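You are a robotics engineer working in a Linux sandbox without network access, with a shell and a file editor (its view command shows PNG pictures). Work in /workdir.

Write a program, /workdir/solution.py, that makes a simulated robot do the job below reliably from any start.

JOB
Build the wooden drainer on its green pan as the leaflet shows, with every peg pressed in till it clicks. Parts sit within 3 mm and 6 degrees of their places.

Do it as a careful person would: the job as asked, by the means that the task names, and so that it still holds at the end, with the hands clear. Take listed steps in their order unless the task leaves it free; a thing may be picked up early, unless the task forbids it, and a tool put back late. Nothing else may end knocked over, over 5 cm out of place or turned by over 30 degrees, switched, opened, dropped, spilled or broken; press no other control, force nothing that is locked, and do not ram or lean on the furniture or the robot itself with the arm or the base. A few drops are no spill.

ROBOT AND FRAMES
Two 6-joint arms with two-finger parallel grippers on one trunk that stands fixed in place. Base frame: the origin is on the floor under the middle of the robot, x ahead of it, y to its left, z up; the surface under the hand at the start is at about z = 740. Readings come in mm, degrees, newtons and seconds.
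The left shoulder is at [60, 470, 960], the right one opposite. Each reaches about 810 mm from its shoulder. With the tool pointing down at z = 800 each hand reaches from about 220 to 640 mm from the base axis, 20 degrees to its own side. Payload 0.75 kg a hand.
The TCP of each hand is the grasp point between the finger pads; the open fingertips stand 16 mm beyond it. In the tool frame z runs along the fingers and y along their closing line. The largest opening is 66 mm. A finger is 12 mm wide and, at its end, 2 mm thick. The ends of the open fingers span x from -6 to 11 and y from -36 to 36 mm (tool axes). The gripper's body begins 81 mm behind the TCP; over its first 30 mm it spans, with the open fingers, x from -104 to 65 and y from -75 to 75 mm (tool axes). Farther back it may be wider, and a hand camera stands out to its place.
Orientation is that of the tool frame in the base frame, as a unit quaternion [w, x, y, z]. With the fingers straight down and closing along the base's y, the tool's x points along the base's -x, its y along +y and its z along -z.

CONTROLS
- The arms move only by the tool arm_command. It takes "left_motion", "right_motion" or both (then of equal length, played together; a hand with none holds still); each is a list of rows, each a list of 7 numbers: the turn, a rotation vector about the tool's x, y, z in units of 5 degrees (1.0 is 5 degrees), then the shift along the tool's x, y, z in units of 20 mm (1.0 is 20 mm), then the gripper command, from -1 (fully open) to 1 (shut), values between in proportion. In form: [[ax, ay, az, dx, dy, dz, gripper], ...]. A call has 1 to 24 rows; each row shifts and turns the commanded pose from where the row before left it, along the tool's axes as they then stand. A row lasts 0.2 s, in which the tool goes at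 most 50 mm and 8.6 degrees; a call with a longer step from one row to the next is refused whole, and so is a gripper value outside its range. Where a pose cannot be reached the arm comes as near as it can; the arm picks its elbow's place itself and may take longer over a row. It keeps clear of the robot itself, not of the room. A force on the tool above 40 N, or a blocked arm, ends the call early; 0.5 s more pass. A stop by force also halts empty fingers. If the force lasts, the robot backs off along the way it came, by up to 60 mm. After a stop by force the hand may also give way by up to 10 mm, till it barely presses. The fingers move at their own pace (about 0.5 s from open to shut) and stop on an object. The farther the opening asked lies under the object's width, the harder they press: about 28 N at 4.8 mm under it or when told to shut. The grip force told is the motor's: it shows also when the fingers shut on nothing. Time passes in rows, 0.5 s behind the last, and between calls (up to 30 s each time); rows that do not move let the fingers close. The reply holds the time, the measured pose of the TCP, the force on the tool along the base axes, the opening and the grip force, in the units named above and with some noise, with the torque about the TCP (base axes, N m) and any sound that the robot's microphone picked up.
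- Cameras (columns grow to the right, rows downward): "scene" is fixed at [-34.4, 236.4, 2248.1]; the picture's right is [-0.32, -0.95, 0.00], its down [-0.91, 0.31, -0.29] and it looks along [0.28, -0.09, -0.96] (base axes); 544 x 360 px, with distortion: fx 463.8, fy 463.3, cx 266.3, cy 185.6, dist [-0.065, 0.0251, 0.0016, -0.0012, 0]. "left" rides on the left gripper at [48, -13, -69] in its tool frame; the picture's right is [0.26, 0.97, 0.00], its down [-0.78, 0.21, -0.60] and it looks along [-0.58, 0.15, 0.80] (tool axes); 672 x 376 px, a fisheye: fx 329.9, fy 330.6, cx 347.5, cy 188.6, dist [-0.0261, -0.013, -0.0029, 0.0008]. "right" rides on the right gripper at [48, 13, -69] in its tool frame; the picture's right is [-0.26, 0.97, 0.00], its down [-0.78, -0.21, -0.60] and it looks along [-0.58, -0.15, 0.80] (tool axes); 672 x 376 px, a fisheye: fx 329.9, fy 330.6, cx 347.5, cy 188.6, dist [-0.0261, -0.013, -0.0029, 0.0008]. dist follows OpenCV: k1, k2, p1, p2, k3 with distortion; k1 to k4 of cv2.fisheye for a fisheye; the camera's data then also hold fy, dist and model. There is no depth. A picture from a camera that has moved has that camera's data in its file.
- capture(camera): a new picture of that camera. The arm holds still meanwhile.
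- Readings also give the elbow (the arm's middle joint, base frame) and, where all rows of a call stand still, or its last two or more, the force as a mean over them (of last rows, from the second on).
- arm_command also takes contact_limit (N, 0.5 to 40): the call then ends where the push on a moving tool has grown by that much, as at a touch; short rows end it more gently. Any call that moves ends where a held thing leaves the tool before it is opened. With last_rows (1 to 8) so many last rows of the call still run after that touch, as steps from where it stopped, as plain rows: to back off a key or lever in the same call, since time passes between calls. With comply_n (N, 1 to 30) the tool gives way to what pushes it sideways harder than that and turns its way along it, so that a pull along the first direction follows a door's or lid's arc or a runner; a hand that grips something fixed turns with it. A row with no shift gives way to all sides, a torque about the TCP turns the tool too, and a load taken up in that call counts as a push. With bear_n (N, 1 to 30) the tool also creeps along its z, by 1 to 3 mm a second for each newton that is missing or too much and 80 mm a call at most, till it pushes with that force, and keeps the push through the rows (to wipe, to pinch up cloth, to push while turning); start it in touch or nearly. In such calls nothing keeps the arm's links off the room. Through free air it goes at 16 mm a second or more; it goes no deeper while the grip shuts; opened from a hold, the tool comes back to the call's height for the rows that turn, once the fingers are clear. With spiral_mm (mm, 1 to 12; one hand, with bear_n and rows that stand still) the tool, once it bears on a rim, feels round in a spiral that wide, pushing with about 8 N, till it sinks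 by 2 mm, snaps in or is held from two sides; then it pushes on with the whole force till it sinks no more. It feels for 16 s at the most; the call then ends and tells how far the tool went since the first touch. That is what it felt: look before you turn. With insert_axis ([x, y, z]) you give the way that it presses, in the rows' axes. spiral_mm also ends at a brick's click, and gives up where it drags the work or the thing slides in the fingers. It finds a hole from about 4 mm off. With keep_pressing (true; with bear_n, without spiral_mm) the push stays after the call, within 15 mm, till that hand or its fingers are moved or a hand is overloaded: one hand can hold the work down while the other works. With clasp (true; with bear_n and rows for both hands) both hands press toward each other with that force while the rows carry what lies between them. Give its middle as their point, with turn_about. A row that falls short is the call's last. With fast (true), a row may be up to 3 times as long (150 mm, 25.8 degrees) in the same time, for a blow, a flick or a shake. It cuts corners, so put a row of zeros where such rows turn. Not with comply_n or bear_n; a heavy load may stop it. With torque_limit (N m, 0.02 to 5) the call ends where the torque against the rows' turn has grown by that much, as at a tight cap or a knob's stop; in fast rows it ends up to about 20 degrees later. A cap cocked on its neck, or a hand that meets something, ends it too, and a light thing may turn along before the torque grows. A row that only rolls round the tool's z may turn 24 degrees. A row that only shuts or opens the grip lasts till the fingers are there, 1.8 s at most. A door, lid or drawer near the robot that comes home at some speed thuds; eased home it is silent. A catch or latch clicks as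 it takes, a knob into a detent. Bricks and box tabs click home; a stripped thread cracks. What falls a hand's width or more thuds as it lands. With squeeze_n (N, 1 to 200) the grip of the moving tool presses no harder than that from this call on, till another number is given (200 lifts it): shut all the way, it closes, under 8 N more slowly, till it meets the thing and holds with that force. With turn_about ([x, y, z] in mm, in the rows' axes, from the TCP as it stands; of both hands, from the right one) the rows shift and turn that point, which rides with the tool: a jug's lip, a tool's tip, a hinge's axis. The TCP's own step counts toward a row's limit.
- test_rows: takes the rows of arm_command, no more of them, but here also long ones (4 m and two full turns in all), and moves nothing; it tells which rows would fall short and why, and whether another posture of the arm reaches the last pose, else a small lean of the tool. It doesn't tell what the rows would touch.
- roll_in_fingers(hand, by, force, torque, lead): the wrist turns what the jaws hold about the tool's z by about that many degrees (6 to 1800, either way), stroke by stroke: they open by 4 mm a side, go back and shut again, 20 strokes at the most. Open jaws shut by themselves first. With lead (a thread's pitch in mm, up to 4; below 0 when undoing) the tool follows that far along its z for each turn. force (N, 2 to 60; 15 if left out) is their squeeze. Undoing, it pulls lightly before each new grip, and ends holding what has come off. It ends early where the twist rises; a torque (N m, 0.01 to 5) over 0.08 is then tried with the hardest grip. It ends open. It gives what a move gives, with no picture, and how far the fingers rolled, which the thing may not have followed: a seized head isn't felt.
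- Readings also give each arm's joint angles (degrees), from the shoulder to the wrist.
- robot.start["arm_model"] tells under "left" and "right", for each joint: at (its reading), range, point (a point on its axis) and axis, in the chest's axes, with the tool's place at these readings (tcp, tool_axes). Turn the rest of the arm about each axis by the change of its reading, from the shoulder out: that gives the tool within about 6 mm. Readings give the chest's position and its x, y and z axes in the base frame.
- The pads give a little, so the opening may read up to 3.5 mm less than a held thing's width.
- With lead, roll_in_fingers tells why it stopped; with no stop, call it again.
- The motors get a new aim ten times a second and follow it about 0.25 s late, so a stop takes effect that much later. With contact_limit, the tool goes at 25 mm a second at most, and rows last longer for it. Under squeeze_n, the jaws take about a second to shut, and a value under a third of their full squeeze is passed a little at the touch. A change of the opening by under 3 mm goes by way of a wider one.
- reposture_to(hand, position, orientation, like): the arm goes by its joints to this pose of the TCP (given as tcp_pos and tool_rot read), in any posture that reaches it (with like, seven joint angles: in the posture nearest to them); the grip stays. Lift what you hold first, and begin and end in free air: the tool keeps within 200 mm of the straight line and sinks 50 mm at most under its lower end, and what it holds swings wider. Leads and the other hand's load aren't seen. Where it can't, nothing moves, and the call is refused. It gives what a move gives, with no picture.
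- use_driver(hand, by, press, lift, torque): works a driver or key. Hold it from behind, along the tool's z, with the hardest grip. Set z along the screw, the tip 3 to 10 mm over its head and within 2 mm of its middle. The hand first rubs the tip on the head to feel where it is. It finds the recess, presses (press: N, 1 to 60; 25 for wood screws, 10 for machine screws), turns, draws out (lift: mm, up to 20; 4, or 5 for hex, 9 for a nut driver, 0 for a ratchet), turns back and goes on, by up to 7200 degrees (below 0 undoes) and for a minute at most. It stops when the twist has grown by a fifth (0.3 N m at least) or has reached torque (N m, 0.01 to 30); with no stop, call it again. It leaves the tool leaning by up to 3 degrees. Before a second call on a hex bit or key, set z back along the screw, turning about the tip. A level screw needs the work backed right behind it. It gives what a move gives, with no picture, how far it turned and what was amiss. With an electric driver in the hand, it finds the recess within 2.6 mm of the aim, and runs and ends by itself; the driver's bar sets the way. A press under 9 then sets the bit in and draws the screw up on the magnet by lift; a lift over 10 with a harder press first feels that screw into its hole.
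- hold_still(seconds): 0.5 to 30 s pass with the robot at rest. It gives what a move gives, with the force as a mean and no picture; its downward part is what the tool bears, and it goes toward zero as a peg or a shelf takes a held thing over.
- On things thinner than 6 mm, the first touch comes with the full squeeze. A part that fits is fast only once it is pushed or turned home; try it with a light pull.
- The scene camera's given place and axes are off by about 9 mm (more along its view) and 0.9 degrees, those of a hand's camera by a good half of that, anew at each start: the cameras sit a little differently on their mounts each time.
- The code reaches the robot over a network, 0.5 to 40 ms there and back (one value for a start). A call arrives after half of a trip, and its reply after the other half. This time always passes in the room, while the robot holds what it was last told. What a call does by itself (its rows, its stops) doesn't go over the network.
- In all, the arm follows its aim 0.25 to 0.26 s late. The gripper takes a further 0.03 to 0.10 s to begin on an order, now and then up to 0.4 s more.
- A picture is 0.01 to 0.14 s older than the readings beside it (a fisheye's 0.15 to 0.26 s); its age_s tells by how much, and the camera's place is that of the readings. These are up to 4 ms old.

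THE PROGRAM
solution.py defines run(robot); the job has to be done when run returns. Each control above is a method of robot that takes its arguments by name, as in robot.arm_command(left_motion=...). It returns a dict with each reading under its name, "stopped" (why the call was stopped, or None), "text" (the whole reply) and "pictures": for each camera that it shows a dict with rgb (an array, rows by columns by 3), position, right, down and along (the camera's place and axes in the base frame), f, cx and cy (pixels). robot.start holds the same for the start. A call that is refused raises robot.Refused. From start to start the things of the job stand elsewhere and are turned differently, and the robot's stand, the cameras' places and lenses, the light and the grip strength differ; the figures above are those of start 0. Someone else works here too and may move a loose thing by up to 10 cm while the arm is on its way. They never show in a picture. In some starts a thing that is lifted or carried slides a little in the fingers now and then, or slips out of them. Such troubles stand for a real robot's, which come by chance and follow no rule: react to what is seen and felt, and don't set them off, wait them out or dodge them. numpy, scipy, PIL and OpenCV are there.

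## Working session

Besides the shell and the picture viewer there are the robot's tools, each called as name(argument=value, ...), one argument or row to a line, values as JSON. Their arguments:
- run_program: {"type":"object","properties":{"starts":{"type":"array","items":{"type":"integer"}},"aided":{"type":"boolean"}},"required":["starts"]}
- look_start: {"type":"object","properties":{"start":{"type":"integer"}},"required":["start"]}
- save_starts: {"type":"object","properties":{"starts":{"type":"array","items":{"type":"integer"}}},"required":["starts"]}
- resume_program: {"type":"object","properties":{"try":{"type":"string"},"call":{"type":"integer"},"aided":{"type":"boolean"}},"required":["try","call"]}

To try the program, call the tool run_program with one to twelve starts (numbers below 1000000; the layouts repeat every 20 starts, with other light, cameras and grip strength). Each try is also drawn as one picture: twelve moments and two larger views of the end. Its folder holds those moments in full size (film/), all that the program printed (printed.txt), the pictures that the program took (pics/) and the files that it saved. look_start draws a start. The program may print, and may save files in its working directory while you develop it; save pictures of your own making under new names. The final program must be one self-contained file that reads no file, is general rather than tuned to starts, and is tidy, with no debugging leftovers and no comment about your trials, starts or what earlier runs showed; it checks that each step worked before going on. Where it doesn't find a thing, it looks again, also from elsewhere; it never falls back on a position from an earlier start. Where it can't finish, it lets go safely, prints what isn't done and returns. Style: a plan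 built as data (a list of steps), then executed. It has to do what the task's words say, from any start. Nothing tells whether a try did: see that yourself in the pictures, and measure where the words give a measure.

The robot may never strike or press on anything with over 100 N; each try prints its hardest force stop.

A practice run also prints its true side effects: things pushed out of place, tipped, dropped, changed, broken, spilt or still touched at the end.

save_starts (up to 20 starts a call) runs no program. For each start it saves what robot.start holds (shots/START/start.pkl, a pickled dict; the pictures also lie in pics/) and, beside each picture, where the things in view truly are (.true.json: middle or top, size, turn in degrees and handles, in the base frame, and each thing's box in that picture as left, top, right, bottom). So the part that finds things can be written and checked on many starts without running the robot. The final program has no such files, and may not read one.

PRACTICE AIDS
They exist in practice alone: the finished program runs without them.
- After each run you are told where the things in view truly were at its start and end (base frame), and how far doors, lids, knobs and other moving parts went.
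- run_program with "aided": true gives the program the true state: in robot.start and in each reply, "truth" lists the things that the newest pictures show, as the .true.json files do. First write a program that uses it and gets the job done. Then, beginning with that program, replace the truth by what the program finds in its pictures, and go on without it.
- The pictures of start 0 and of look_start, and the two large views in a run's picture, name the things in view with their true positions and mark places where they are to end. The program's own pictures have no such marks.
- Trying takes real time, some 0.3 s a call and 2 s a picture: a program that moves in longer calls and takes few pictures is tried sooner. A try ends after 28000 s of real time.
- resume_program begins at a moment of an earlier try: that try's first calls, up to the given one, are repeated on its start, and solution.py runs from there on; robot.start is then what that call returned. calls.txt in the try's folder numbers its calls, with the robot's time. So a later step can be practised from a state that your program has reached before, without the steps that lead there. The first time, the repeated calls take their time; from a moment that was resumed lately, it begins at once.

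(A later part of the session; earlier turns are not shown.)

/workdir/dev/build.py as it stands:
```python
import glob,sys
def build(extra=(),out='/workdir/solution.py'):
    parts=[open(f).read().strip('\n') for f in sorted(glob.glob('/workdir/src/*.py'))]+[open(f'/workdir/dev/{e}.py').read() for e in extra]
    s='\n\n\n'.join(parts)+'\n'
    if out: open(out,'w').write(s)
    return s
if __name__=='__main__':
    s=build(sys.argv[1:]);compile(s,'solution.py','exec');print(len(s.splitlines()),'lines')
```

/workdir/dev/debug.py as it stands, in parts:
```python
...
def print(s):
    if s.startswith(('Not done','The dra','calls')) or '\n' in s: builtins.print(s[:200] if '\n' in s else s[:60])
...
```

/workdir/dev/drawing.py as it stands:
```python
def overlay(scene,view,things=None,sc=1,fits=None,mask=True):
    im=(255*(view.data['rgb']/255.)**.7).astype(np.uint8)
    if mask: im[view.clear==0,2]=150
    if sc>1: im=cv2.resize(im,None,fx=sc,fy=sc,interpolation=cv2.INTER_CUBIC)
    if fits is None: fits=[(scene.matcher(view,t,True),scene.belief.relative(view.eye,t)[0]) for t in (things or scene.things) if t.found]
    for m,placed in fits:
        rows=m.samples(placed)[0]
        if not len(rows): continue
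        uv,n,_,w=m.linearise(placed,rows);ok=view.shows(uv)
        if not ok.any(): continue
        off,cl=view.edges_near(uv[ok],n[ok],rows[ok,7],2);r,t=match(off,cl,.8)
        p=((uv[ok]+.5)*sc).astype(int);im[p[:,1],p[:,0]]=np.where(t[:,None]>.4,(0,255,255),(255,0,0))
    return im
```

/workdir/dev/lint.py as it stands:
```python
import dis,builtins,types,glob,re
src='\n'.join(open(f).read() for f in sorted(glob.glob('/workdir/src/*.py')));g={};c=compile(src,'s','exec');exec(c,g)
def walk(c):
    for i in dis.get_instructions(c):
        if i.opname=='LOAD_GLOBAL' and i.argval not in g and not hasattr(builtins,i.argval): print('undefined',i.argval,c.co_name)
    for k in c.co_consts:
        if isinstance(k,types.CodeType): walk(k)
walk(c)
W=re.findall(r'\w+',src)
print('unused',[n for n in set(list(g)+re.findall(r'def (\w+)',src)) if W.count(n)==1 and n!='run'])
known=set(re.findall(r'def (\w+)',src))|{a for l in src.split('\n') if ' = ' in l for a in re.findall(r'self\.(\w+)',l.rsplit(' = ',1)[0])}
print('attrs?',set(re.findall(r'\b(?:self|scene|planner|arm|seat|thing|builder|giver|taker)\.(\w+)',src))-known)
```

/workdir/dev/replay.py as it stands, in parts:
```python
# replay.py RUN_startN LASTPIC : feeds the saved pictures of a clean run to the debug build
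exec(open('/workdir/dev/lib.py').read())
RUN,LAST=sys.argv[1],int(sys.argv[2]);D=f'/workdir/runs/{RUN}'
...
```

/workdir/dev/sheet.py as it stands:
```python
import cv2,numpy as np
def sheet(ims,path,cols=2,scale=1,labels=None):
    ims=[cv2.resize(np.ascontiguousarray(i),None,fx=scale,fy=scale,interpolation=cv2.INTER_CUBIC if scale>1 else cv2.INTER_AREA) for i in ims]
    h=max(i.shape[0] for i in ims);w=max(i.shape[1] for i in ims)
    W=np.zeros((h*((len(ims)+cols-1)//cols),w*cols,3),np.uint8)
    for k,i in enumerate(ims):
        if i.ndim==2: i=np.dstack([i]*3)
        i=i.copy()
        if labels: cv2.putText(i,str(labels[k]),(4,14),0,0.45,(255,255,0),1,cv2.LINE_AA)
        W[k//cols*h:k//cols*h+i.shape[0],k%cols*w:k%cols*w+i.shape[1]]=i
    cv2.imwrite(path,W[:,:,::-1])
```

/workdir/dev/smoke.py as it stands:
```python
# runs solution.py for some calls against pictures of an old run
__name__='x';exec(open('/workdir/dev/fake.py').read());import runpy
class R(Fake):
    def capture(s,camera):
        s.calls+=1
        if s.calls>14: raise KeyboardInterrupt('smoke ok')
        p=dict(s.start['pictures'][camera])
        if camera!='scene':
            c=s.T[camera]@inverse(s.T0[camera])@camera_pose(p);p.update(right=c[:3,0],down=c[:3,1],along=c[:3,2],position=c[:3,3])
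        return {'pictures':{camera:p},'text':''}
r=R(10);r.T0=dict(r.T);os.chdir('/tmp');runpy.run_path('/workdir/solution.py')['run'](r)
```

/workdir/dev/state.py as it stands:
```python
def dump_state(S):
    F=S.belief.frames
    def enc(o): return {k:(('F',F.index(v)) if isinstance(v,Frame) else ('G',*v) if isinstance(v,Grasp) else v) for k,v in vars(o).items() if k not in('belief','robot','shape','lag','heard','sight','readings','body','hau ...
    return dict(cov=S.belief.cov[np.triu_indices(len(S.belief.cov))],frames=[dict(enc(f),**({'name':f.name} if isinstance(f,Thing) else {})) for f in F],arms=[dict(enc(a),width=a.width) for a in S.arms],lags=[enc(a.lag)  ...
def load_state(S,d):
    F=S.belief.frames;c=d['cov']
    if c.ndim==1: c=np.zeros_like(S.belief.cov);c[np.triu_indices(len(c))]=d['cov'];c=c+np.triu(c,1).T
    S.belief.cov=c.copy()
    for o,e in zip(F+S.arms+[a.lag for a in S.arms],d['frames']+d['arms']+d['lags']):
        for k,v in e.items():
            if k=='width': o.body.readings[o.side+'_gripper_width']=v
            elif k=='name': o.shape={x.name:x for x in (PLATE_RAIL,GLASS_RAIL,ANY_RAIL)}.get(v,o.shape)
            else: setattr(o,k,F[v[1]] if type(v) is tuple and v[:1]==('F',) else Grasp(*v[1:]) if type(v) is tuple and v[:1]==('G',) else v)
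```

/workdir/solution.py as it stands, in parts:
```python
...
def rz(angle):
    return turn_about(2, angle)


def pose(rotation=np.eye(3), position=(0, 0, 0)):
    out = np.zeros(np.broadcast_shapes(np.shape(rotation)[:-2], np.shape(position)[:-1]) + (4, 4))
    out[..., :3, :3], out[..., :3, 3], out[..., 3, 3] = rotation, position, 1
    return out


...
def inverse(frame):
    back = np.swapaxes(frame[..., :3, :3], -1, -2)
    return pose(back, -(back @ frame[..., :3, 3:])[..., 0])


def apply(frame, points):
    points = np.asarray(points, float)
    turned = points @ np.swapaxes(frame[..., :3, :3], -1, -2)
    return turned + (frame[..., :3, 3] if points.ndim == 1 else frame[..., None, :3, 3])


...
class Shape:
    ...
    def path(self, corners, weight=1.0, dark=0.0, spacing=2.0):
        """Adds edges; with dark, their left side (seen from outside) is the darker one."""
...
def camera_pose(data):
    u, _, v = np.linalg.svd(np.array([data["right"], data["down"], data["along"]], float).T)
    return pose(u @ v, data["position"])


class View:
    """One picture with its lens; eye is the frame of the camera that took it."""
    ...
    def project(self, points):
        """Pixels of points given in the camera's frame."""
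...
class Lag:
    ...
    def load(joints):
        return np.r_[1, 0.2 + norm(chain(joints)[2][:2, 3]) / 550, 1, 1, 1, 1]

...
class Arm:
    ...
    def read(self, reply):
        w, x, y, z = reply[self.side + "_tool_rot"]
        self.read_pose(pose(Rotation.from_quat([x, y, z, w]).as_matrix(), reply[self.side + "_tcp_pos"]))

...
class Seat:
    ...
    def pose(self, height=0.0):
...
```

```bash
cd /workdir && python dev/build.py && python dev/smoke.py 2>&1 | tail -1; python dev/fake.py 2 19; python dev/lint.py | tail; diff bak/solution_040.py solution.py; cp solution.py bak/solution_044.py; cp -r src bak/src13
```

```text
2410 lines
KeyboardInterrupt: smoke ok
2 cpu41 t1310 c965 room4 slide-60 l8 l0 l0 l0 l8 r10 r30 rlrl0 r25 rlrl5 rlrl0 rlrl5 rlrl5 r25 r35 rlrl10 rlrl5 rlrl0 rl8 rlrl0 slide55 
19 cpu43 t1013 c769 room2 l0 l0 l0 l0 l0 l35 rlrl5 rlrl15 l20 l35 rlrl0 rlrl10 r30 l25 l40 rlrl5 r30 r20 r16 r16 
unused []
attrs? {'arm'}
1868a1869,1870
> # For each look on the way to a thing: the answers at which to break off, and else the gap to go on to.
> APPROACH = (((None, False), 26), ((False,), 0), ((), 0))
1963c1965
<         """Brings the fingers round the thing, coming against that way."""
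---
>         """Brings the fingers round the thing, coming against that way; a loose one that has moved must be found anew."""
1968,1971c1970,1974
<         for gap in (26, 0):
<             seen = self.watch([arm], [thing])
<             if seen is False or (gap and not seen):
<                 if not self.scene.holder(thing):
---
>         loose = not self.scene.holder(thing)
>         for bad_sights, gap in APPROACH:
>             aimed = target(0)
>             if self.watch([arm], [thing]) in bad_sights or (loose and norm((target(0) - aimed)[:3, 3]) > 9):
>                 if loose:
1975,1978c1978,1979
<             arm.follow(arm.line_to(target(gap)), 0.5)
<         self.watch([arm], [thing])
<         if norm((target(0) - arm.tool.world())[:3, 3]) > 1.8:
<             arm.follow(arm.line_to(target(0)), 0.5)
---
>             if norm((target(gap) - arm.tool.world())[:3, 3]) > 1.8:
>                 arm.follow(arm.line_to(target(gap)), 0.5)
```

run_program(
  starts=[146,148,149,150,151,152,153,154,155,156],
)

```text
start 146: the program ran to its end; ended at 1654 s after 1181 calls; force stops 0; side effects: none; picture: runs/044_start146/film.png
truly, at the start (base frame, mm): green drainer pan middle [427.0, 72.0, 747.0], turned -98.0 degrees; notched bearer middle [425.0, 359.0, 761.0], turned -91.0 degrees; notched bearer middle [425.0, 309.0, 761.0], turned -91.0 degrees; plate rail middle [552.0, 583.0, 757.0], turned -144.0 degrees; plate rail middle [463.0, 405.0, 760.0], turned 0.0 degrees; glass rail middle [427.0, 459.0, 760.0], turned -1.0 degrees; cream cutlery pot middle [416.0, -482.0, 782.0], turned -149.0 degrees; green pot divider middle [525.0, -198.0, 798.0], turned -90.0 degrees; short drainer peg middle [320.0, -168.0, 786.0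], turned -90.0 degrees; short drainer peg middle [320.0, -214.0, 786.0], turned -90.0 degrees; short drainer peg middle [320.0, -260.0, 786.0], turned -90.0 degrees; short drainer peg middle [320.0, -306.0, 786.0], turned -90.0 degrees; short drainer peg middle [320.0, -352.0, 786.0], turned -90.0 degrees; short drainer peg middle [368.0, -168.0, 786.0], turned -90.0 degrees; short drainer peg middle [368.0, -214.0, 786.0], turned -90.0 degrees; short drainer peg middle [368.0, -260.0, 786.0], turned -90.0 degrees
truly, at the end (base frame, mm): green drainer pan middle [427.0, 72.0, 747.0], turned -98.0 degrees; notched bearer middle [418.0, 12.0, 758.0], turned -98.0 degrees; notched bearer middle [446.0, 200.0, 758.0], turned -98.0 degrees; plate rail middle [371.0, 115.0, 765.0], turned 82.0 degrees; plate rail middle [432.0, 106.0, 765.0], turned -98.0 degrees; glass rail middle [493.0, 97.0, 765.0], turned -99.0 degrees; cream cutlery pot middle [407.0, -59.0, 787.0], turned -98.0 degrees; green pot divider middle [408.0, -59.0, 799.0], turned -98.0 degrees; short drainer peg middle [443.0, 177.0, 801.0], turned -128.0 degrees; short drainer peg middle [437.0, 141.0, 801.0], turned -4.0 degrees; short drainer peg middle [432.0, 106.0, 801.0], turned 129.0 degrees; short drainer peg middle [427.0, 70.0, 801.0], turned 14.0 degrees; short drainer peg middle [421.0, 35.0, 801.0], turned 21.0 degrees; short drainer peg middle [381.0, 186.0, 801.0], turned -174.0 degrees; short drainer peg middle [376.0, 150.0, 801.0], turned 19.0 degrees; short drainer peg middle [371.0, 114.0, 801.0], turned 31.0 degrees
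fit the peg 1 of the glass rail: the tall peg is not gripped
The drainer is built.

start 148: the program ran to its end; ended at 2015 s after 1368 calls; force stops 0; side effects: none; picture: runs/044_start148/film.png
truly, at the start (base frame, mm): green drainer pan middle [512.0, 117.0, 747.0], turned -93.0 degrees; notched bearer middle [494.0, 394.0, 761.0], turned -91.0 degrees; notched bearer middle [493.0, 344.0, 761.0], turned -91.0 degrees; plate rail middle [522.0, 714.0, 752.0], turned -157.0 degrees; plate rail middle [495.0, 444.0, 760.0], turned -1.0 degrees; glass rail middle [470.0, 535.0, 760.0], turned 176.0 degrees; cream cutlery pot middle [628.0, -300.0, 790.0], turned -114.0 degrees; green pot divider middle [575.0, -148.0, 798.0], turned -90.0 degrees; short drainer peg middle [370.0, -118.0, 786.0], turned -90.0 degrees; short drainer peg middle [370.0, -164.0, 786.0], turned -90.0 degrees; short drainer peg middle [370.0, -210.0, 786.0], turned -90.0 degrees; short drainer peg middle [370.0, -256.0, 786.0], turned -90.0 degrees; short drainer peg middle [370.0, -302.0, 786.0], turned -90.0 degrees; short drainer peg middle [418.0, -118.0, 786.0], turned -90.0 degrees; short drainer peg middle [418.0, -164.0, 786.0], turned -90.0 degrees; short drainer peg middle [418.0, -210.0, 786.0], turned -90.0 degrees
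truly, at the end (base frame, mm): green drainer pan middle [512.0, 117.0, 747.0], turned -93.0 degrees; notched bearer middle [509.0, 57.0, 758.0], turned -92.0 degrees; notched bearer middle [518.0, 247.0, 758.0], turned -92.0 degrees; plate rail middle [451.0, 154.0, 765.0], turned 87.0 degrees; plate rail middle [513.0, 153.0, 765.0], turned -93.0 degrees; glass rail middle [575.0, 150.0, 765.0], turned -93.0 degrees; cream cutlery pot middle [505.0, -15.0, 787.0], turned -93.0 degrees; green pot divider middle [505.0, -15.0, 799.0], turned -93.0 degrees; short drainer peg middle [517.0, 225.0, 801.0], turned -64.0 degrees; short drainer peg middle [515.0, 189.0, 801.0], turned 58.0 degrees; short drainer peg middle [513.0, 153.0, 801.0], turned 148.0 degrees; short drainer peg middle [512.0, 117.0, 801.0], turned 5.0 degrees; short drainer peg middle [510.0, 81.0, 801.0], turned -106.0 degrees; short drainer peg middle [454.0, 226.0, 801.0], turned -167.0 degrees; short drainer peg middle [453.0, 190.0, 801.0], turned 15.0 degrees; short drainer peg middle [451.0, 154.0, 801.0], turned -2.0 degrees
fit the bearer 2: the bearer is not where it was
The drainer is built.

start 149: the program ran to its end; ended at 1238 s after 949 calls; force stops 0; side effects: none; picture: runs/044_start149/film.png
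truly, at the start (base frame, mm): green drainer pan middle [510.0, 20.0, 747.0], turned -90.0 degrees; notched bearer middle [592.0, 278.0, 761.0], turned -80.0 degrees; notched bearer middle [379.0, 240.0, 761.0], turned -104.0 degrees; plate rail middle [650.0, 553.0, 752.0], turned 173.0 degrees; plate rail middle [539.0, 328.0, 760.0], turned 0.0 degrees; glass rail middle [490.0, 400.0, 760.0], turned 0.0 degrees; cream cutlery pot middle [507.0, -456.0, 788.0], turned 163.0 degrees; green pot divider middle [575.0, -248.0, 798.0], turned -90.0 degrees; short drainer peg middle [370.0, -218.0, 786.0], turned -90.0 degrees; short drainer peg middle [370.0, -264.0, 786.0], turned -90.0 degrees; short drainer peg middle [370.0, -310.0, 786.0], turned -90.0 degrees; short drainer peg middle [370.0, -356.0, 786.0], turned -90.0 degrees; short drainer peg middle [370.0, -402.0, 786.0], turned -90.0 degrees; short drainer peg middle [418.0, -218.0, 786.0], turned -90.0 degrees; short drainer peg middle [418.0, -264.0, 786.0], turned -90.0 degrees; short drainer peg middle [418.0, -310.0, 786.0], turned -90.0 degrees
truly, at the end (base frame, mm): green drainer pan middle [498.0, 16.0, 747.0], turned -91.0 degrees; notched bearer middle [498.0, -44.0, 758.0], turned -91.0 degrees; notched bearer middle [502.0, 146.0, 758.0], turned -91.0 degrees; plate rail middle [438.0, 53.0, 765.0], turned 89.0 degrees; plate rail middle [499.0, 51.0, 765.0], turned -91.0 degrees; glass rail middle [561.0, 50.0, 765.0], turned -91.0 degrees; cream cutlery pot middle [495.0, -116.0, 787.0], turned 89.0 degrees; green pot divider middle [495.0, -116.0, 799.0], turned -91.0 degrees; short drainer peg middle [501.0, 123.0, 801.0], turned 26.0 degrees; short drainer peg middle [500.0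, 87.0, 801.0], turned -42.0 degrees; short drainer peg middle [499.0, 50.0, 801.0], turned -17.0 degrees; short drainer peg middle [499.0, 15.0, 801.0], turned -43.0 degrees; short drainer peg middle [498.0, -21.0, 801.0], turned -45.0 degrees; short drainer peg middle [439.0, 124.0, 801.0], turned -44.0 degrees; short drainer peg middle [439.0, 88.0, 801.0], turned -65.0 degrees; short drainer peg middle [438.0, 53.0, 801.0], turned -45.0 degrees
The drainer is built.

start 150: the program ran to its end; ended at 1371 s after 1006 calls; force stops 0; side effects: none; picture: runs/044_start150/film.png
truly, at the start (base frame, mm): green drainer pan middle [403.0, 41.0, 747.0], turned -93.0 degrees; notched bearer middle [475.0, 310.0, 761.0], turned -90.0 degrees; notched bearer middle [458.0, 255.0, 761.0], turned -83.0 degrees; plate rail middle [573.0, 543.0, 752.0], turned -173.0 degrees; plate rail middle [403.0, 363.0, 760.0], turned -1.0 degrees; glass rail middle [404.0, 413.0, 760.0], turned -1.0 degrees; cream cutlery pot middle [327.0, -460.0, 782.0], turned -91.0 degrees; green pot divider middle [475.0, -248.0, 798.0], turned -90.0 degrees; short drainer peg middle [270.0, -218.0, 786.0], turned -90.0 degrees; short drainer peg middle [270.0, -264.0, 786.0], turned -90.0 degrees; short drainer peg middle [270.0, -310.0, 786.0], turned -90.0 degrees; short drainer peg middle [270.0, -356.0, 786.0], turned -90.0 degrees; short drainer peg middle [270.0, -402.0, 786.0], turned -90.0 degrees; short drainer peg middle [318.0, -218.0, 786.0], turned -90.0 degrees; short drainer peg middle [318.0, -264.0, 786.0], turned -90.0 degrees; short drainer peg middle [318.0, -310.0, 786.0], turned -90.0 degrees
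truly, at the end (base frame, mm): green drainer pan middle [404.0, 40.0, 747.0], turned -93.0 degrees; notched bearer middle [402.0, -20.0, 758.0], turned -93.0 degrees; notched bearer middle [410.0, 170.0, 758.0], turned -93.0 degrees; plate rail middle [344.0, 78.0, 765.0], turned 87.0 degrees; plate rail middle [406.0, 75.0, 765.0], turned -93.0 degrees; glass rail middle [468.0, 72.0, 765.0], turned -93.0 degrees; cream cutlery pot middle [398.0, -92.0, 787.0], turned -93.0 degrees; green pot divider middle [398.0, -93.0, 799.0], turned -93.0 degrees; short drainer peg middle [409.0, 147.0, 801.0], turned 147.0 degrees; short drainer peg middle [407.0, 111.0, 801.0], turned 14.0 degrees; short drainer peg middle [406.0, 75.0, 801.0], turned 44.0 degrees; short drainer peg middle [404.0, 39.0, 801.0], turned 90.0 degrees; short drainer peg middle [403.0, 3.0, 801.0], turned 102.0 degrees; short drainer peg middle [348.0, 149.0, 801.0], turned 13.0 degrees; short drainer peg middle [346.0, 114.0, 801.0], turned -1.0 degrees; short drainer peg middle [344.0, 78.0, 801.0], turned -2.0 degrees
fit the glass rail: the glass rail is not where it was
The drainer is built.

start 151: the program ran to its end; ended at 1557 s after 1118 calls; force stops 0; side effects: none; picture: runs/044_start151/film.png
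truly, at the start (base frame, mm): green drainer pan middle [474.0, 63.0, 747.0], turned -89.0 degrees; notched bearer middle [518.0, 612.0, 753.0], turned 99.0 degrees; notched bearer middle [425.0, 320.0, 761.0], turned 57.0 degrees; plate rail middle [490.0, 500.0, 760.0], turned 0.0 degrees; plate rail middle [500.0, 399.0, 760.0], turned 0.0 degrees; glass rail middle [476.0, 465.0, 760.0], turned 0.0 degrees; cream cutlery pot middle [655.0, -361.0, 789.0], turned 41.0 degrees; green pot divider middle [575.0, -198.0, 798.0], turned -90.0 degrees; short drainer peg middle [370.0, -168.0, 786.0], turned -90.0 degrees; short drainer peg middle [370.0, -214.0, 786.0], turned -90.0 degrees; short drainer peg middle [370.0, -260.0, 786.0], turned -90.0 degrees; short drainer peg middle [370.0, -306.0, 786.0], turned -90.0 degrees; short drainer peg middle [370.0, -352.0, 786.0], turned -90.0 degrees; short drainer peg middle [418.0, -168.0, 786.0], turned -90.0 degrees; short drainer peg middle [418.0, -214.0, 786.0], turned -90.0 degrees; short drainer peg middle [418.0, -260.0, 786.0], turned -90.0 degrees
truly, at the end (base frame, mm): green drainer pan middle [475.0, 62.0, 747.0], turned -89.0 degrees; notched bearer middle [476.0, 2.0, 758.0], turned -89.0 degrees; notched bearer middle [472.0, 192.0, 758.0], turned 91.0 degrees; plate rail middle [412.0, 96.0, 765.0], turned -89.0 degrees; plate rail middle [474.0, 97.0, 765.0], turned -89.0 degrees; glass rail middle [536.0, 99.0, 765.0], turned -89.0 degrees; cream cutlery pot middle [477.0, -70.0, 787.0], turned 91.0 degrees; green pot divider middle [477.0, -71.0, 799.0], turned -89.0 degrees; short drainer peg middle [472.0, 169.0, 801.0], turned -133.0 degrees; short drainer peg middle [473.0, 133.0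, 801.0], turned -29.0 degrees; short drainer peg middle [474.0, 97.0, 801.0], turned 31.0 degrees; short drainer peg middle [474.0, 61.0, 801.0], turned 15.0 degrees; short drainer peg middle [475.0, 25.0, 801.0], turned 15.0 degrees; short drainer peg middle [411.0, 168.0, 801.0], turned 45.0 degrees; short drainer peg middle [411.0, 132.0, 801.0], turned -104.0 degrees; short drainer peg middle [412.0, 96.0, 801.0], turned -30.0 degrees
The drainer is built.

start 152: the program ran to its end; ended at 1348 s after 944 calls; force stops 0; side effects: none; picture: runs/044_start152/film.png
truly, at the start (base frame, mm): green drainer pan middle [527.0, 18.0, 747.0], turned -94.0 degrees; notched bearer middle [488.0, 263.0, 761.0], turned 100.0 degrees; notched bearer middle [347.0, 226.0, 761.0], turned -175.0 degrees; plate rail middle [534.0, 566.0, 752.0], turned -179.0 degrees; plate rail middle [482.0, 348.0, 760.0], turned -1.0 degrees; glass rail middle [417.0, 434.0, 760.0], turned 176.0 degrees; cream cutlery pot middle [456.0, -529.0, 782.0], turned 26.0 degrees; green pot divider middle [575.0, -248.0, 798.0], turned -90.0 degrees; short drainer peg middle [370.0, -218.0, 786.0], turned -90.0 degrees; short drainer peg middle [370.0, -264.0, 786.0], turned -90.0 degrees; short drainer peg middle [370.0, -310.0, 786.0], turned -90.0 degrees; short drainer peg middle [370.0, -356.0, 786.0], turned -90.0 degrees; short drainer peg middle [370.0, -402.0, 786.0], turned -90.0 degrees; short drainer peg middle [418.0, -218.0, 786.0], turned -90.0 degrees; short drainer peg middle [418.0, -264.0, 786.0], turned -90.0 degrees; short drainer peg middle [418.0, -310.0, 786.0], turned -90.0 degrees
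truly, at the end (base frame, mm): green drainer pan middle [515.0, 9.0, 747.0], turned -96.0 degrees; notched bearer middle [510.0, -51.0, 758.0], turned 84.0 degrees; notched bearer middle [529.0, 138.0, 758.0], turned -96.0 degrees; plate rail middle [458.0, 50.0, 765.0], turned 84.0 degrees; plate rail middle [519.0, 43.0, 765.0], turned -96.0 degrees; glass rail middle [580.0, 37.0, 765.0], turned 84.0 degrees; cream cutlery pot middle [501.0, -122.0, 787.0], turned 84.0 degrees; green pot divider middle [501.0, -122.0, 799.0], turned -96.0 degrees; short drainer peg middle [526.0, 115.0, 801.0], turned 116.0 degrees; short drainer peg middle [522.0, 79.0, 801.0], turned 24.0 degrees; short drainer peg middle [519.0, 43.0, 801.0], turned -38.0 degrees; short drainer peg middle [515.0, 8.0, 801.0], turned -46.0 degrees; short drainer peg middle [511.0, -28.0, 801.0], turned -50.0 degrees; short drainer peg middle [465.0, 121.0, 801.0], turned -21.0 degrees; short drainer peg middle [461.0, 86.0, 801.0], turned -51.0 degrees; short drainer peg middle [458.0, 50.0, 801.0], turned -48.0 degrees
fit the peg 1 of the glass rail: the tall peg is not gripped
The drainer is built.

start 153: the program ran to its end; ended at 1897 s after 1256 calls; force stops 0; side effects: none; picture: runs/044_start153/film.png
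truly, at the start (base frame, mm): green drainer pan middle [491.0, 112.0, 747.0], turned -88.0 degrees; notched bearer middle [501.0, 390.0, 761.0], turned -94.0 degrees; notched bearer middle [497.0, 341.0, 761.0], turned -94.0 degrees; plate rail middle [527.0, 556.0, 760.0], turned -13.0 degrees; plate rail middle [504.0, 440.0, 760.0], turned -4.0 degrees; glass rail middle [507.0, 490.0, 760.0], turned -4.0 degrees; cream cutlery pot middle [625.0, -263.0, 790.0], turned 146.0 degrees; green pot divider middle [575.0, -148.0, 798.0], turned -90.0 degrees; short drainer peg middle [370.0, -118.0, 786.0], turned -90.0 degrees; short drainer peg middle [370.0, -164.0, 786.0], turned -90.0 degrees; short drainer peg middle [370.0, -210.0, 786.0], turned -90.0 degrees; short drainer peg middle [370.0, -256.0, 786.0], turned -90.0 degrees; short drainer peg middle [370.0, -302.0, 786.0], turned -90.0 degrees; short drainer peg middle [418.0, -118.0, 786.0], turned -90.0 degrees; short drainer peg middle [418.0, -164.0, 786.0], turned -90.0 degrees; short drainer peg middle [418.0, -210.0, 786.0], turned -90.0 degrees
truly, at the end (base frame, mm): green drainer pan middle [491.0, 112.0, 747.0], turned -88.0 degrees; notched bearer middle [493.0, 52.0, 758.0], turned -88.0 degrees; notched bearer middle [485.0, 242.0, 758.0], turned -88.0 degrees; plate rail middle [428.0, 145.0, 765.0], turned -88.0 degrees; plate rail middle [489.0, 147.0, 765.0], turned -88.0 degrees; glass rail middle [552.0, 150.0, 765.0], turned -88.0 degrees; cream cutlery pot middle [497.0, -20.0, 787.0], turned 92.0 degrees; green pot divider middle [497.0, -20.0, 799.0], turned -88.0 degrees; short drainer peg middle [487.0, 219.0, 801.0], turned -59.0 degrees; short drainer peg middle [488.0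, 183.0, 801.0], turned 32.0 degrees; short drainer peg middle [489.0, 147.0, 801.0], turned 48.0 degrees; short drainer peg middle [491.0, 111.0, 801.0], turned 33.0 degrees; short drainer peg middle [492.0, 75.0, 801.0], turned 33.0 degrees; short drainer peg middle [425.0, 217.0, 801.0], turned -148.0 degrees; short drainer peg middle [426.0, 180.0, 801.0], turned 49.0 degrees; short drainer peg middle [428.0, 145.0, 801.0], turned 105.0 degrees
The drainer is built.

start 154: the program ran to its end; ended at 1656 s after 1118 calls; force stops 0; side effects: none; picture: runs/044_start154/film.png
truly, at the start (base frame, mm): green drainer pan middle [533.0, 28.0, 747.0], turned -83.0 degrees; notched bearer middle [522.0, 321.0, 761.0], turned -90.0 degrees; notched bearer middle [523.0, 271.0, 761.0], turned -90.0 degrees; plate rail middle [474.0, 553.0, 756.0], turned 36.0 degrees; plate rail middle [522.0, 371.0, 760.0], turned 0.0 degrees; glass rail middle [522.0, 421.0, 760.0], turned 0.0 degrees; cream cutlery pot middle [705.0, -356.0, 789.0], turned 109.0 degrees; green pot divider middle [625.0, -248.0, 798.0], turned -90.0 degrees; short drainer peg middle [420.0, -218.0, 786.0], turned -90.0 degrees; short drainer peg middle [420.0, -264.0, 786.0], turned -90.0 degrees; short drainer peg middle [420.0, -310.0, 786.0], turned -90.0 degrees; short drainer peg middle [420.0, -356.0, 786.0], turned -90.0 degrees; short drainer peg middle [420.0, -402.0, 786.0], turned -90.0 degrees; short drainer peg middle [468.0, -218.0, 786.0], turned -90.0 degrees; short drainer peg middle [468.0, -264.0, 786.0], turned -90.0 degrees; short drainer peg middle [468.0, -310.0, 786.0], turned -90.0 degrees
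truly, at the end (base frame, mm): green drainer pan middle [519.0, 20.0, 747.0], turned -84.0 degrees; notched bearer middle [526.0, -40.0, 758.0], turned -84.0 degrees; notched bearer middle [507.0, 149.0, 758.0], turned -84.0 degrees; plate rail middle [455.0, 48.0, 765.0], turned -84.0 degrees; plate rail middle [516.0, 54.0, 765.0], turned -84.0 degrees; glass rail middle [578.0, 61.0, 765.0], turned -84.0 degrees; cream cutlery pot middle [532.0, -111.0, 787.0], turned 96.0 degrees; green pot divider middle [532.0, -111.0, 799.0], turned -84.0 degrees; short drainer peg middle [509.0, 126.0, 801.0], turned 82.0 degrees; short drainer peg middle [512.0, 90.0, 801.0], turned -22.0 degrees; short drainer peg middle [516.0, 54.0, 801.0], turned -97.0 degrees; short drainer peg middle [520.0, 18.0, 801.0], turned -41.0 degrees; short drainer peg middle [523.0, -17.0, 801.0], turned -51.0 degrees; short drainer peg middle [448.0, 120.0, 801.0], turned -82.0 degrees; short drainer peg middle [451.0, 84.0, 801.0], turned 9.0 degrees; short drainer peg middle [455.0, 48.0, 801.0], turned -36.0 degrees
fit the bearer 1: the bearer has slipped out of the left hand
fit the glass rail: the glass rail is not where it was
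The drainer is built.

start 155: the program ran to its end; ended at 1473 s after 1013 calls; force stops 0; side effects: none; picture: runs/044_start155/film.png
truly, at the start (base frame, mm): green drainer pan middle [521.0, 11.0, 747.0], turned -91.0 degrees; notched bearer middle [607.0, 323.0, 761.0], turned -92.0 degrees; notched bearer middle [351.0, 226.0, 761.0], turned 6.0 degrees; plate rail middle [482.0, 450.0, 760.0], turned 3.0 degrees; plate rail middle [521.0, 359.0, 760.0], turned -178.0 degrees; glass rail middle [485.0, 400.0, 760.0], turned 3.0 degrees; cream cutlery pot middle [652.0, -284.0, 788.0], turned 4.0 degrees; green pot divider middle [575.0, -248.0, 798.0], turned -90.0 degrees; short drainer peg middle [370.0, -218.0, 786.0], turned -90.0 degrees; short drainer peg middle [370.0, -264.0, 786.0], turned -90.0 degrees; short drainer peg middle [370.0, -310.0, 786.0], turned -90.0 degrees; short drainer peg middle [370.0, -356.0, 786.0], turned -90.0 degrees; short drainer peg middle [370.0, -402.0, 786.0], turned -90.0 degrees; short drainer peg middle [418.0, -218.0, 786.0], turned -90.0 degrees; short drainer peg middle [418.0, -264.0, 786.0], turned -90.0 degrees; short drainer peg middle [418.0, -310.0, 786.0], turned -90.0 degrees
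truly, at the end (base frame, mm): green drainer pan middle [507.0, 2.0, 747.0], turned -92.0 degrees; notched bearer middle [505.0, -58.0, 758.0], turned -92.0 degrees; notched bearer middle [512.0, 131.0, 758.0], turned 88.0 degrees; plate rail middle [447.0, 39.0, 765.0], turned -92.0 degrees; plate rail middle [508.0, 36.0, 765.0], turned 88.0 degrees; glass rail middle [570.0, 34.0, 765.0], turned -92.0 degrees; cream cutlery pot middle [501.0, -130.0, 787.0], turned 88.0 degrees; green pot divider middle [501.0, -130.0, 799.0], turned -92.0 degrees; short drainer peg middle [511.0, 108.0, 801.0], turned -134.0 degrees; short drainer peg middle [509.0, 72.0, 801.0], turned -33.0 degrees; short drainer peg middle [508.0, 36.0, 801.0], turned -64.0 degrees; short drainer peg middle [507.0, 0.0, 801.0], turned -45.0 degrees; short drainer peg middle [506.0, -36.0, 801.0], turned -45.0 degrees; short drainer peg middle [450.0, 110.0, 801.0], turned -45.0 degrees; short drainer peg middle [448.0, 74.0, 801.0], turned -64.0 degrees; short drainer peg middle [447.0, 39.0, 802.0], turned -65.0 degrees
fit the bearer 2: the bearer has slipped out of the left hand
fit the middle rail: the plate rail has slipped out of the left hand
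fit the pot: the pot has slipped out of the right hand
The drainer is built.

start 156: the program ran to its end; ended at 2234 s after 1462 calls; force stops 0; side effects: none; picture: runs/044_start156/film.png
truly, at the start (base frame, mm): green drainer pan middle [559.0, 126.0, 747.0], turned -87.0 degrees; notched bearer middle [562.0, 416.0, 761.0], turned 68.0 degrees; notched bearer middle [400.0, 124.0, 753.0], turned -13.0 degrees; plate rail middle [579.0, 635.0, 758.0], turned 151.0 degrees; plate rail middle [549.0, 495.0, 760.0], turned -9.0 degrees; glass rail middle [557.0, 544.0, 760.0], turned -9.0 degrees; cream cutlery pot middle [658.0, -311.0, 790.0], turned 178.0 degrees; green pot divider middle [625.0, -148.0, 798.0], turned -90.0 degrees; short drainer peg middle [420.0, -118.0, 786.0], turned -90.0 degrees; short drainer peg middle [420.0, -164.0, 786.0], turned -90.0 degrees; short drainer peg middle [420.0, -210.0, 786.0], turned -90.0 degrees; short drainer peg middle [420.0, -256.0, 786.0], turned -90.0 degrees; short drainer peg middle [420.0, -302.0, 786.0], turned -90.0 degrees; short drainer peg middle [468.0, -118.0, 786.0], turned -90.0 degrees; short drainer peg middle [468.0, -164.0, 786.0], turned -90.0 degrees; short drainer peg middle [468.0, -210.0, 786.0], turned -90.0 degrees
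truly, at the end (base frame, mm): green drainer pan middle [547.0, 122.0, 747.0], turned -88.0 degrees; notched bearer middle [550.0, 62.0, 758.0], turned 92.0 degrees; notched bearer middle [544.0, 252.0, 758.0], turned -88.0 degrees; plate rail middle [485.0, 155.0, 765.0], turned 92.0 degrees; plate rail middle [547.0, 158.0, 765.0], turned -88.0 degrees; glass rail middle [609.0, 159.0, 765.0], turned -88.0 degrees; cream cutlery pot middle [551.0, -9.0, 787.0], turned -88.0 degrees; green pot divider middle [550.0, -9.0, 799.0], turned -88.0 degrees; short drainer peg middle [544.0, 230.0, 801.0], turned -29.0 degrees; short drainer peg middle [546.0, 194.0, 801.0], turned -7.0 degrees; short drainer peg middle [547.0, 157.0, 802.0], turned 4.0 degrees; short drainer peg middle [548.0, 122.0, 801.0], turned 14.0 degrees; short drainer peg middle [549.0, 86.0, 801.0], turned -32.0 degrees; short drainer peg middle [483.0, 227.0, 801.0], turned 51.0 degrees; short drainer peg middle [484.0, 191.0, 801.0], turned 58.0 degrees; short drainer peg middle [485.0, 155.0, 801.0], turned 92.0 degrees
fit the bearer 1: the bearer has slipped out of the left hand
fit the divider: the divider does not go in
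The drainer is built.
```

```bash
cd /workdir; cat dev/meas.py | tail -15; cat dev/ends.py; python dev/ends.py 044
```

```text
# pan x,y,yaw; bearer near pot; far bearer; front, middle, glass rail; pot; divider; 5 middle pegs; 3 front pegs
D={82:"503 115 85;509 175;492 -14;562 75;500 81;439 86;514 247;514 247;494 8;497 45;500 80;503 116;507 152;555 3;559 39;562 75",
106:"426 72 -99;417 13;445 201;370 116;431 106;492 97;407 -58;407 -57;442 178;437 142;431 106;426 71;420 35;381 187;376 151;370 115",
107:"542 8 -90;542 -52;542 138;480 43;542 43;604 43;541 -123;541 -124;541 115;542 79;542 43;542 7;542 -29;480 115;480 79;480 43",
108:"512 118 -93;509 58;518 248;451 155;513 153;575 150;506 -14;507 -14;517 225;515 189;513 153;511 117;510 81;455 227;453 191;451 155",
109:"501 15 -90;501 -45;502 145;440 50;501 50;563 50;499 -117;499 -117;502 122;501 86;501 50;501 14;501 -22;440 122;440 86;440 50",
111:"475 63 -89;477 3;472 193;413 97;475 98;537 100;478 -68;478 -68;473 170;474 134;475 98;475 62;476 25;411 169;412 133;413 97",
112:"513 10 -95;508 -50;525 140;455 51;516 45;578 40;501 -121;500 -120;523 117;519 81;516 44;513 9;510 -27;462 122;458 87;455 50",
113:"487 115 -88;488 55;483 245;423 147;485 150;547 151;490 -17;490 -17;483 222;484 186;485 150;486 114;487 78;421 219;422 183;423 147",
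115:"505 4 -92;503 -56;510 134;445 41;506 39;568 37;499 -127;499 -128;509 111;507 75;506 39;505 3;503 -33;447 113;446 77;445 41",
116:"546 120 -89;548 59;543 249;484 153;545 154;607 156;549 -12;548 -12;543 226;544 190;545 154;546 118;547 82;482 225;483 189;484 153"}
P=np.array([(60,0),(-130,0),(-35,-62),(-35,0),(-35,62),(133,0),(133,0)]+[(-35+x,0) for x in(-72,-36,0,36,72)]+[(-35+x,-62) for x in(-72,-36,0)])
for k,s in D.items():
    r=[np.array(x.split(),float) for x in s.split(';')];a=np.radians(r[0][2]);R=np.array([[np.cos(a),-np.sin(a)],[np.sin(a),np.cos(a)]])
    e=(np.array(r[1:])-r[0][:2])@R-P;n=np.hypot(*e.T);print(k,'worst %.1f mm (part %d)'%(n.max(),n.argmax()),'pot',e[5].round(1),'div',e[6].round(1))
import sys,glob,re
from PIL import Image,ImageDraw
ds=sorted(glob.glob(f'/workdir/runs/{sys.argv[1]}_start*'),key=lambda d:int(d.split('start')[-1]))
W,H=440,300
im=Image.new('RGB',(W*4,H*((len(ds)+3)//4)))
for k,d in enumerate(ds):
    fs=sorted(glob.glob(d+'/pics/*.png')+glob.glob(d+'/pics/*.jpg'),key=lambda f:int(re.match(r'\d+',f.split('/')[-1]).group()))
    p=Image.open(fs[-1]).crop((116,0,556,300)); ImageDraw.Draw(p).text((4,4),d.split('start')[-1]+' '+fs[-1].split('/')[-1],fill=(255,255,0))
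    im.paste(p,(k%4*W,k//4*H))
im.save('/workdir/view/a.png')
```

View /workdir/view/a.png

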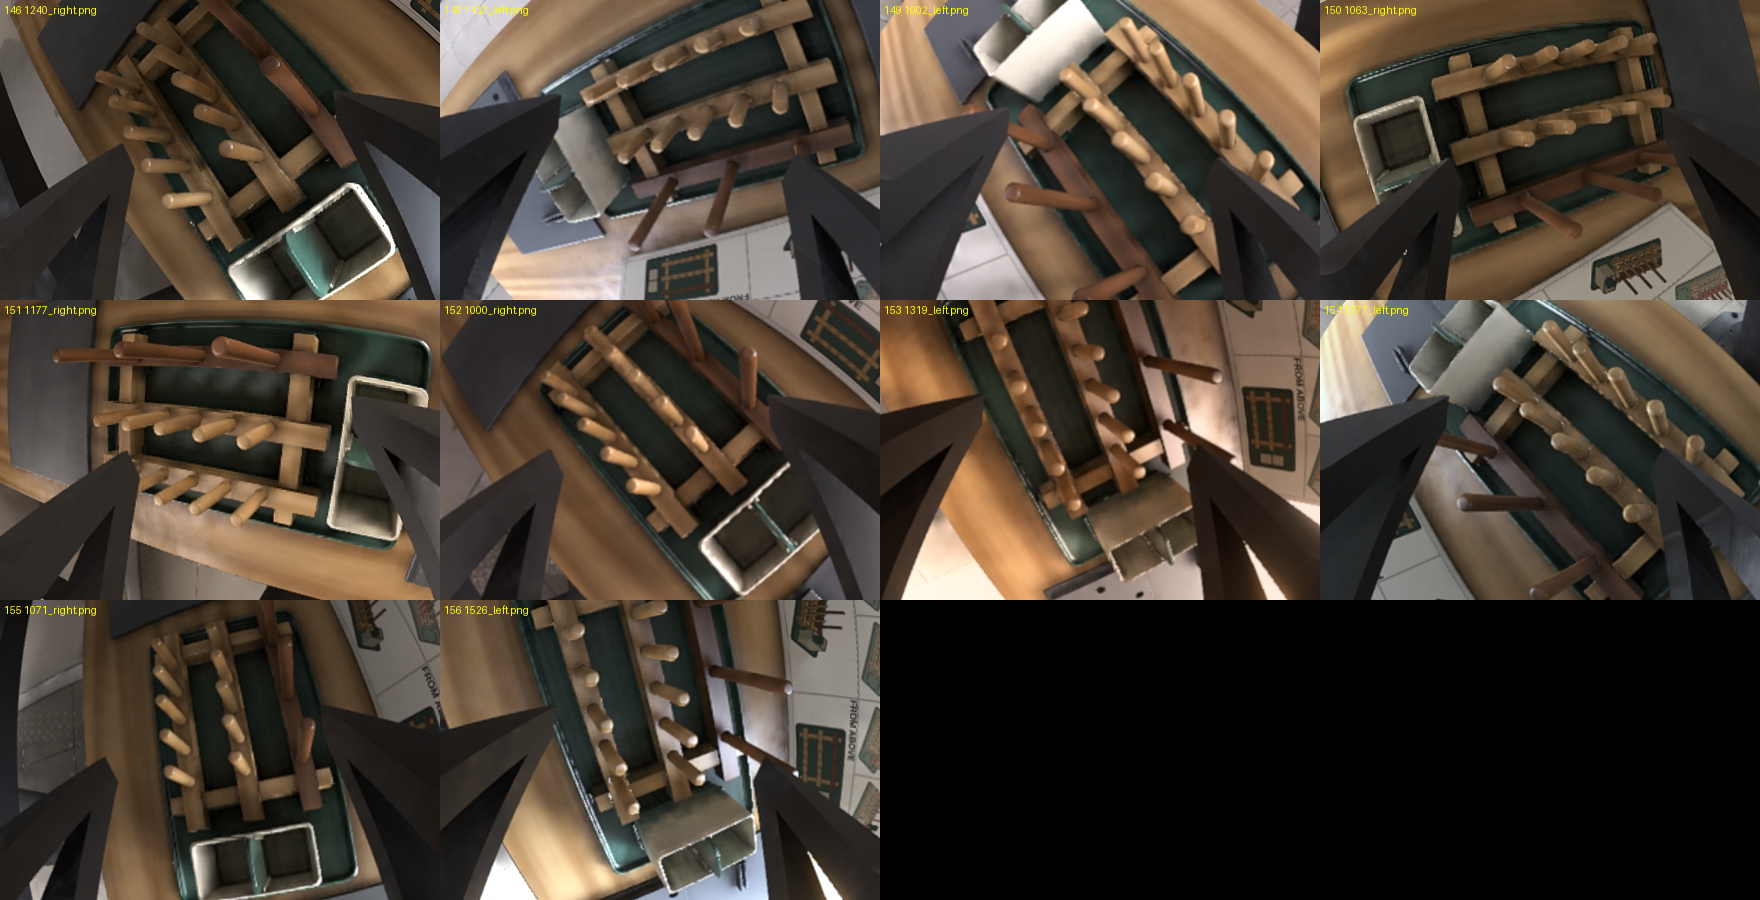

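```bash
cd /workdir && cat > dev/meas44.py <<'E'
import numpy as np
D={146:"427 72 -98;418 12;446 200;371 115;432 106;493 97;407 -59;408 -59;443 177;437 141;432 106;427 70;421 35;381 186;376 150;371 114",
148:"512 117 -93;509 57;518 247;451 154;513 153;575 150;505 -15;505 -15;517 225;515 189;513 153;512 117;510 81;454 226;453 190;451 154",
149:"498 16 -91;498 -44;502 146;438 53;499 51;561 50;495 -116;495 -116;501 123;500 87;499 50;499 15;498 -21;439 124;439 88;438 53",
150:"404 40 -93;402 -20;410 170;344 78;406 75;468 72;398 -92;398 -93;409 147;407 111;406 75;404 39;403 3;348 149;346 114;344 78",
151:"475 62 -89;476 2;472 192;412 96;474 97;536 99;477 -70;477 -71;472 169;473 133;474 97;474 61;475 25;411 168;411 132;412 96",
152:"515 9 -96;510 -51;529 138;458 50;519 43;580 37;501 -122;501 -122;526 115;522 79;519 43;515 8;511 -28;465 121;461 86;458 50",
153:"491 112 -88;493 52;485 242;428 145;489 147;552 150;497 -20;497 -20;487 219;488 183;489 147;491 111;492 75;425 217;426 180;428 145",
154:"519 20 -84;526 -40;507 149;455 48;516 54;578 61;532 -111;532 -111;509 126;512 90;516 54;520 18;523 -17;448 120;451 84;455 48",
155:"507 2 -92;505 -58;512 131;447 39;508 36;570 34;501 -130;501 -130;511 108;509 72;508 36;507 0;506 -36;450 110;448 74;447 39",
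156:"547 122 -88;550 62;544 252;485 155;547 158;609 159;551 -9;550 -9;544 230;546 194;547 157;548 122;549 86;483 227;484 191;485 155"}
P=np.array([(60,0),(-130,0),(-35,-62),(-35,0),(-35,62),(133,0),(133,0)]+[(-35+x,0) for x in(-72,-36,0,36,72)]+[(-35+x,-62) for x in(-72,-36,0)])
for k,s in D.items():
    r=[np.array(x.split(),float) for x in s.split(';')];a=np.radians(r[0][2]);R=np.array([[np.cos(a),-np.sin(a)],[np.sin(a),np.cos(a)]])
    e=(np.array(r[1:])-r[0][:2])@R-P;n=np.hypot(*e.T);print(k,'worst %.1f mm (part %d)'%(n.max(),n.argmax()),'pot',e[5].round(1),'div',e[6].round(1))
E
python dev/meas44.py; ls runs/044_start146/film; python - <<'E'
import glob,cv2,numpy as np
for f in sorted(glob.glob('runs/044_start146/film/*'))[-3:]: print(f,cv2.imread(f).shape)
print(cv2.imread('runs/044_start146/film.png').shape)
E
```

```text
146 worst 1.6 mm (part 5) pot [-0.5 -1.6] div [-0.6 -0.6]
148 worst 2.0 mm (part 12) pot [-0.8 -0.1] div [-0.8 -0.1]
149 worst 1.8 mm (part 13) pot [-1.  -0.7] div [-1.  -0.7]
150 worst 1.3 mm (part 5) pot [-0.9  0.9] div [0.1 1. ]
151 worst 1.1 mm (part 7) pot [-1.  -0.3] div [ 0.  -0.3]
152 worst 1.3 mm (part 0) pot [-1.3 -0.2] div [-1.3 -0.2]
153 worst 1.6 mm (part 5) pot [-0.9  1.4] div [-0.9  1.4]
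154 worst 1.8 mm (part 12) pot [-1.4 -0.8] div [-1.4 -0.8]
155 worst 1.6 mm (part 12) pot [-0.9 -1.4] div [-0.9 -1.4]
156 worst 2.5 mm (part 6) pot [-1.9 -0.6] div [-2.  -1.6]
00_0s.png
01_46s.png
02_93s.png
03_144s.png
04_240s.png
05_373s.png
06_582s.png
07_759s.png
08_936s.png
09_1096s.png
10_1354s.png
11_1654s.png
runs/044_start146/film/09_1096s.png (400, 640, 3)
runs/044_start146/film/10_1354s.png (400, 640, 3)
runs/044_start146/film/11_1654s.png (400, 640, 3)
(1000, 1280, 3)
```

View /workdir/runs/044_start155/film.png

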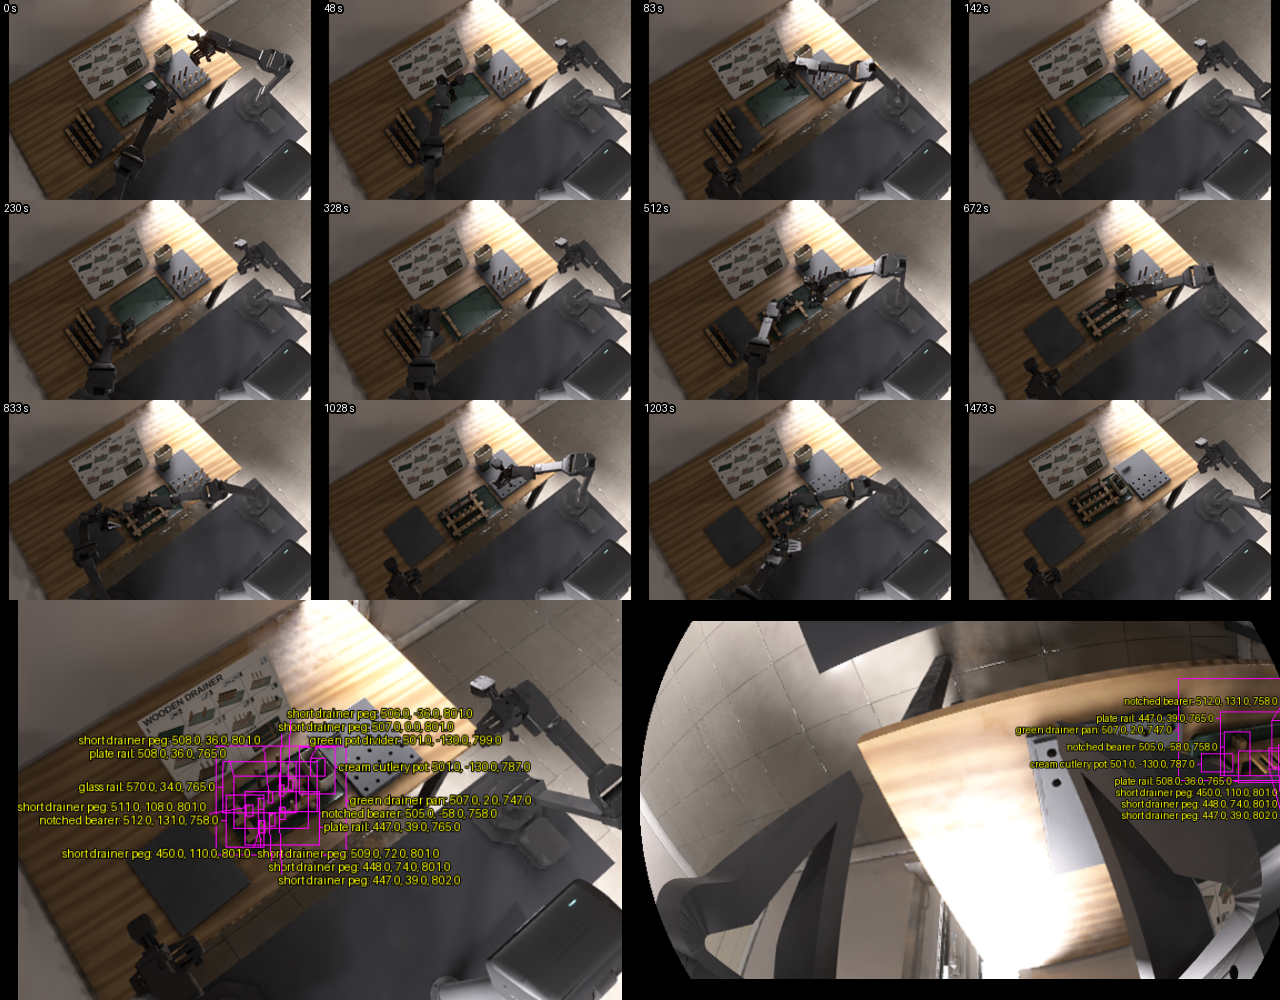

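```bash
cd /workdir && cat > /tmp/tall.py <<'E'
exec(open('/workdir/dev/lib.py').read())
G={146:(493,97,-99),148:(575,150,-93),149:(561,50,-91),150:(468,72,-93),151:(536,99,-89),152:(580,37,-96),153:(552,150,-88),154:(578,61,-84),155:(570,34,-92),156:(609,159,-88)}
ims=[]
for k,(x,y,a) in G.items():
    pts=apply(pose(rz(a),(x,y,0)),[(u,0,z) for u in(-80,0,80) for z in(780,810,840,873)]);best=(-1,)
    P=sorted(glob.glob(f'/workdir/runs/044_start{k}/pics/*t.png'),key=lambda f:int(os.path.basename(f).split('_')[0]))[::-1][:45]
    for i,f in enumerate(P):
        d={q:np.array(v) if isinstance(v,list) else v for q,v in json.load(open(f[:-3]+'json')).items()};d['rgb']=cv2.imread(f)[:,:,::-1].copy()
        c=apply(inverse(camera_pose(d)),pts);uv=View(None,d).project(c)
        ok=(c[:,2]>0)&(uv[:,1]>3)&(((abs(uv[:,0]-340)<115)&(uv[:,1]<370))|((abs(uv[:,0]-340)<200)&(uv[:,1]<85)))
        if ok.sum()-i/15>best[0]: best=(ok.sum()-i/15,f)
    im=cv2.imread(best[1])[:,140:540];im=(255*(im/255.)**.7).astype(np.uint8);cv2.putText(im,f'{k} '+os.path.basename(best[1]),(5,368),0,.5,(0,255,255));ims.append(im)
cv2.imwrite('/workdir/view/a.png',np.vstack([np.hstack(ims[:5]),np.hstack(ims[5:])]))
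E
python /tmp/tall.py; cmp solution.py bak/solution_044.py && cmp solution.py runs/044_start146/solution.py && echo "final = tried"; grep -nE "open\(|pickle|truth|DBG|TODO|imwrite|\.save" solution.py; grep -nE "^(import|from) " solution.py; grep -n "print(" solution.py
```

```text
final = tried
9:import itertools
10:from collections import namedtuple
12:import cv2
13:import numpy as np
14:from scipy.spatial.transform import Rotation
2292:            print(f"The {seat.name} is pressed all the way in, but no click was heard.")
2369:                print(f"{step.title}: {trouble}")
2410:    print("Not done: " + "; ".join(step.title for step in plan) if plan else "The drainer is built.")
```

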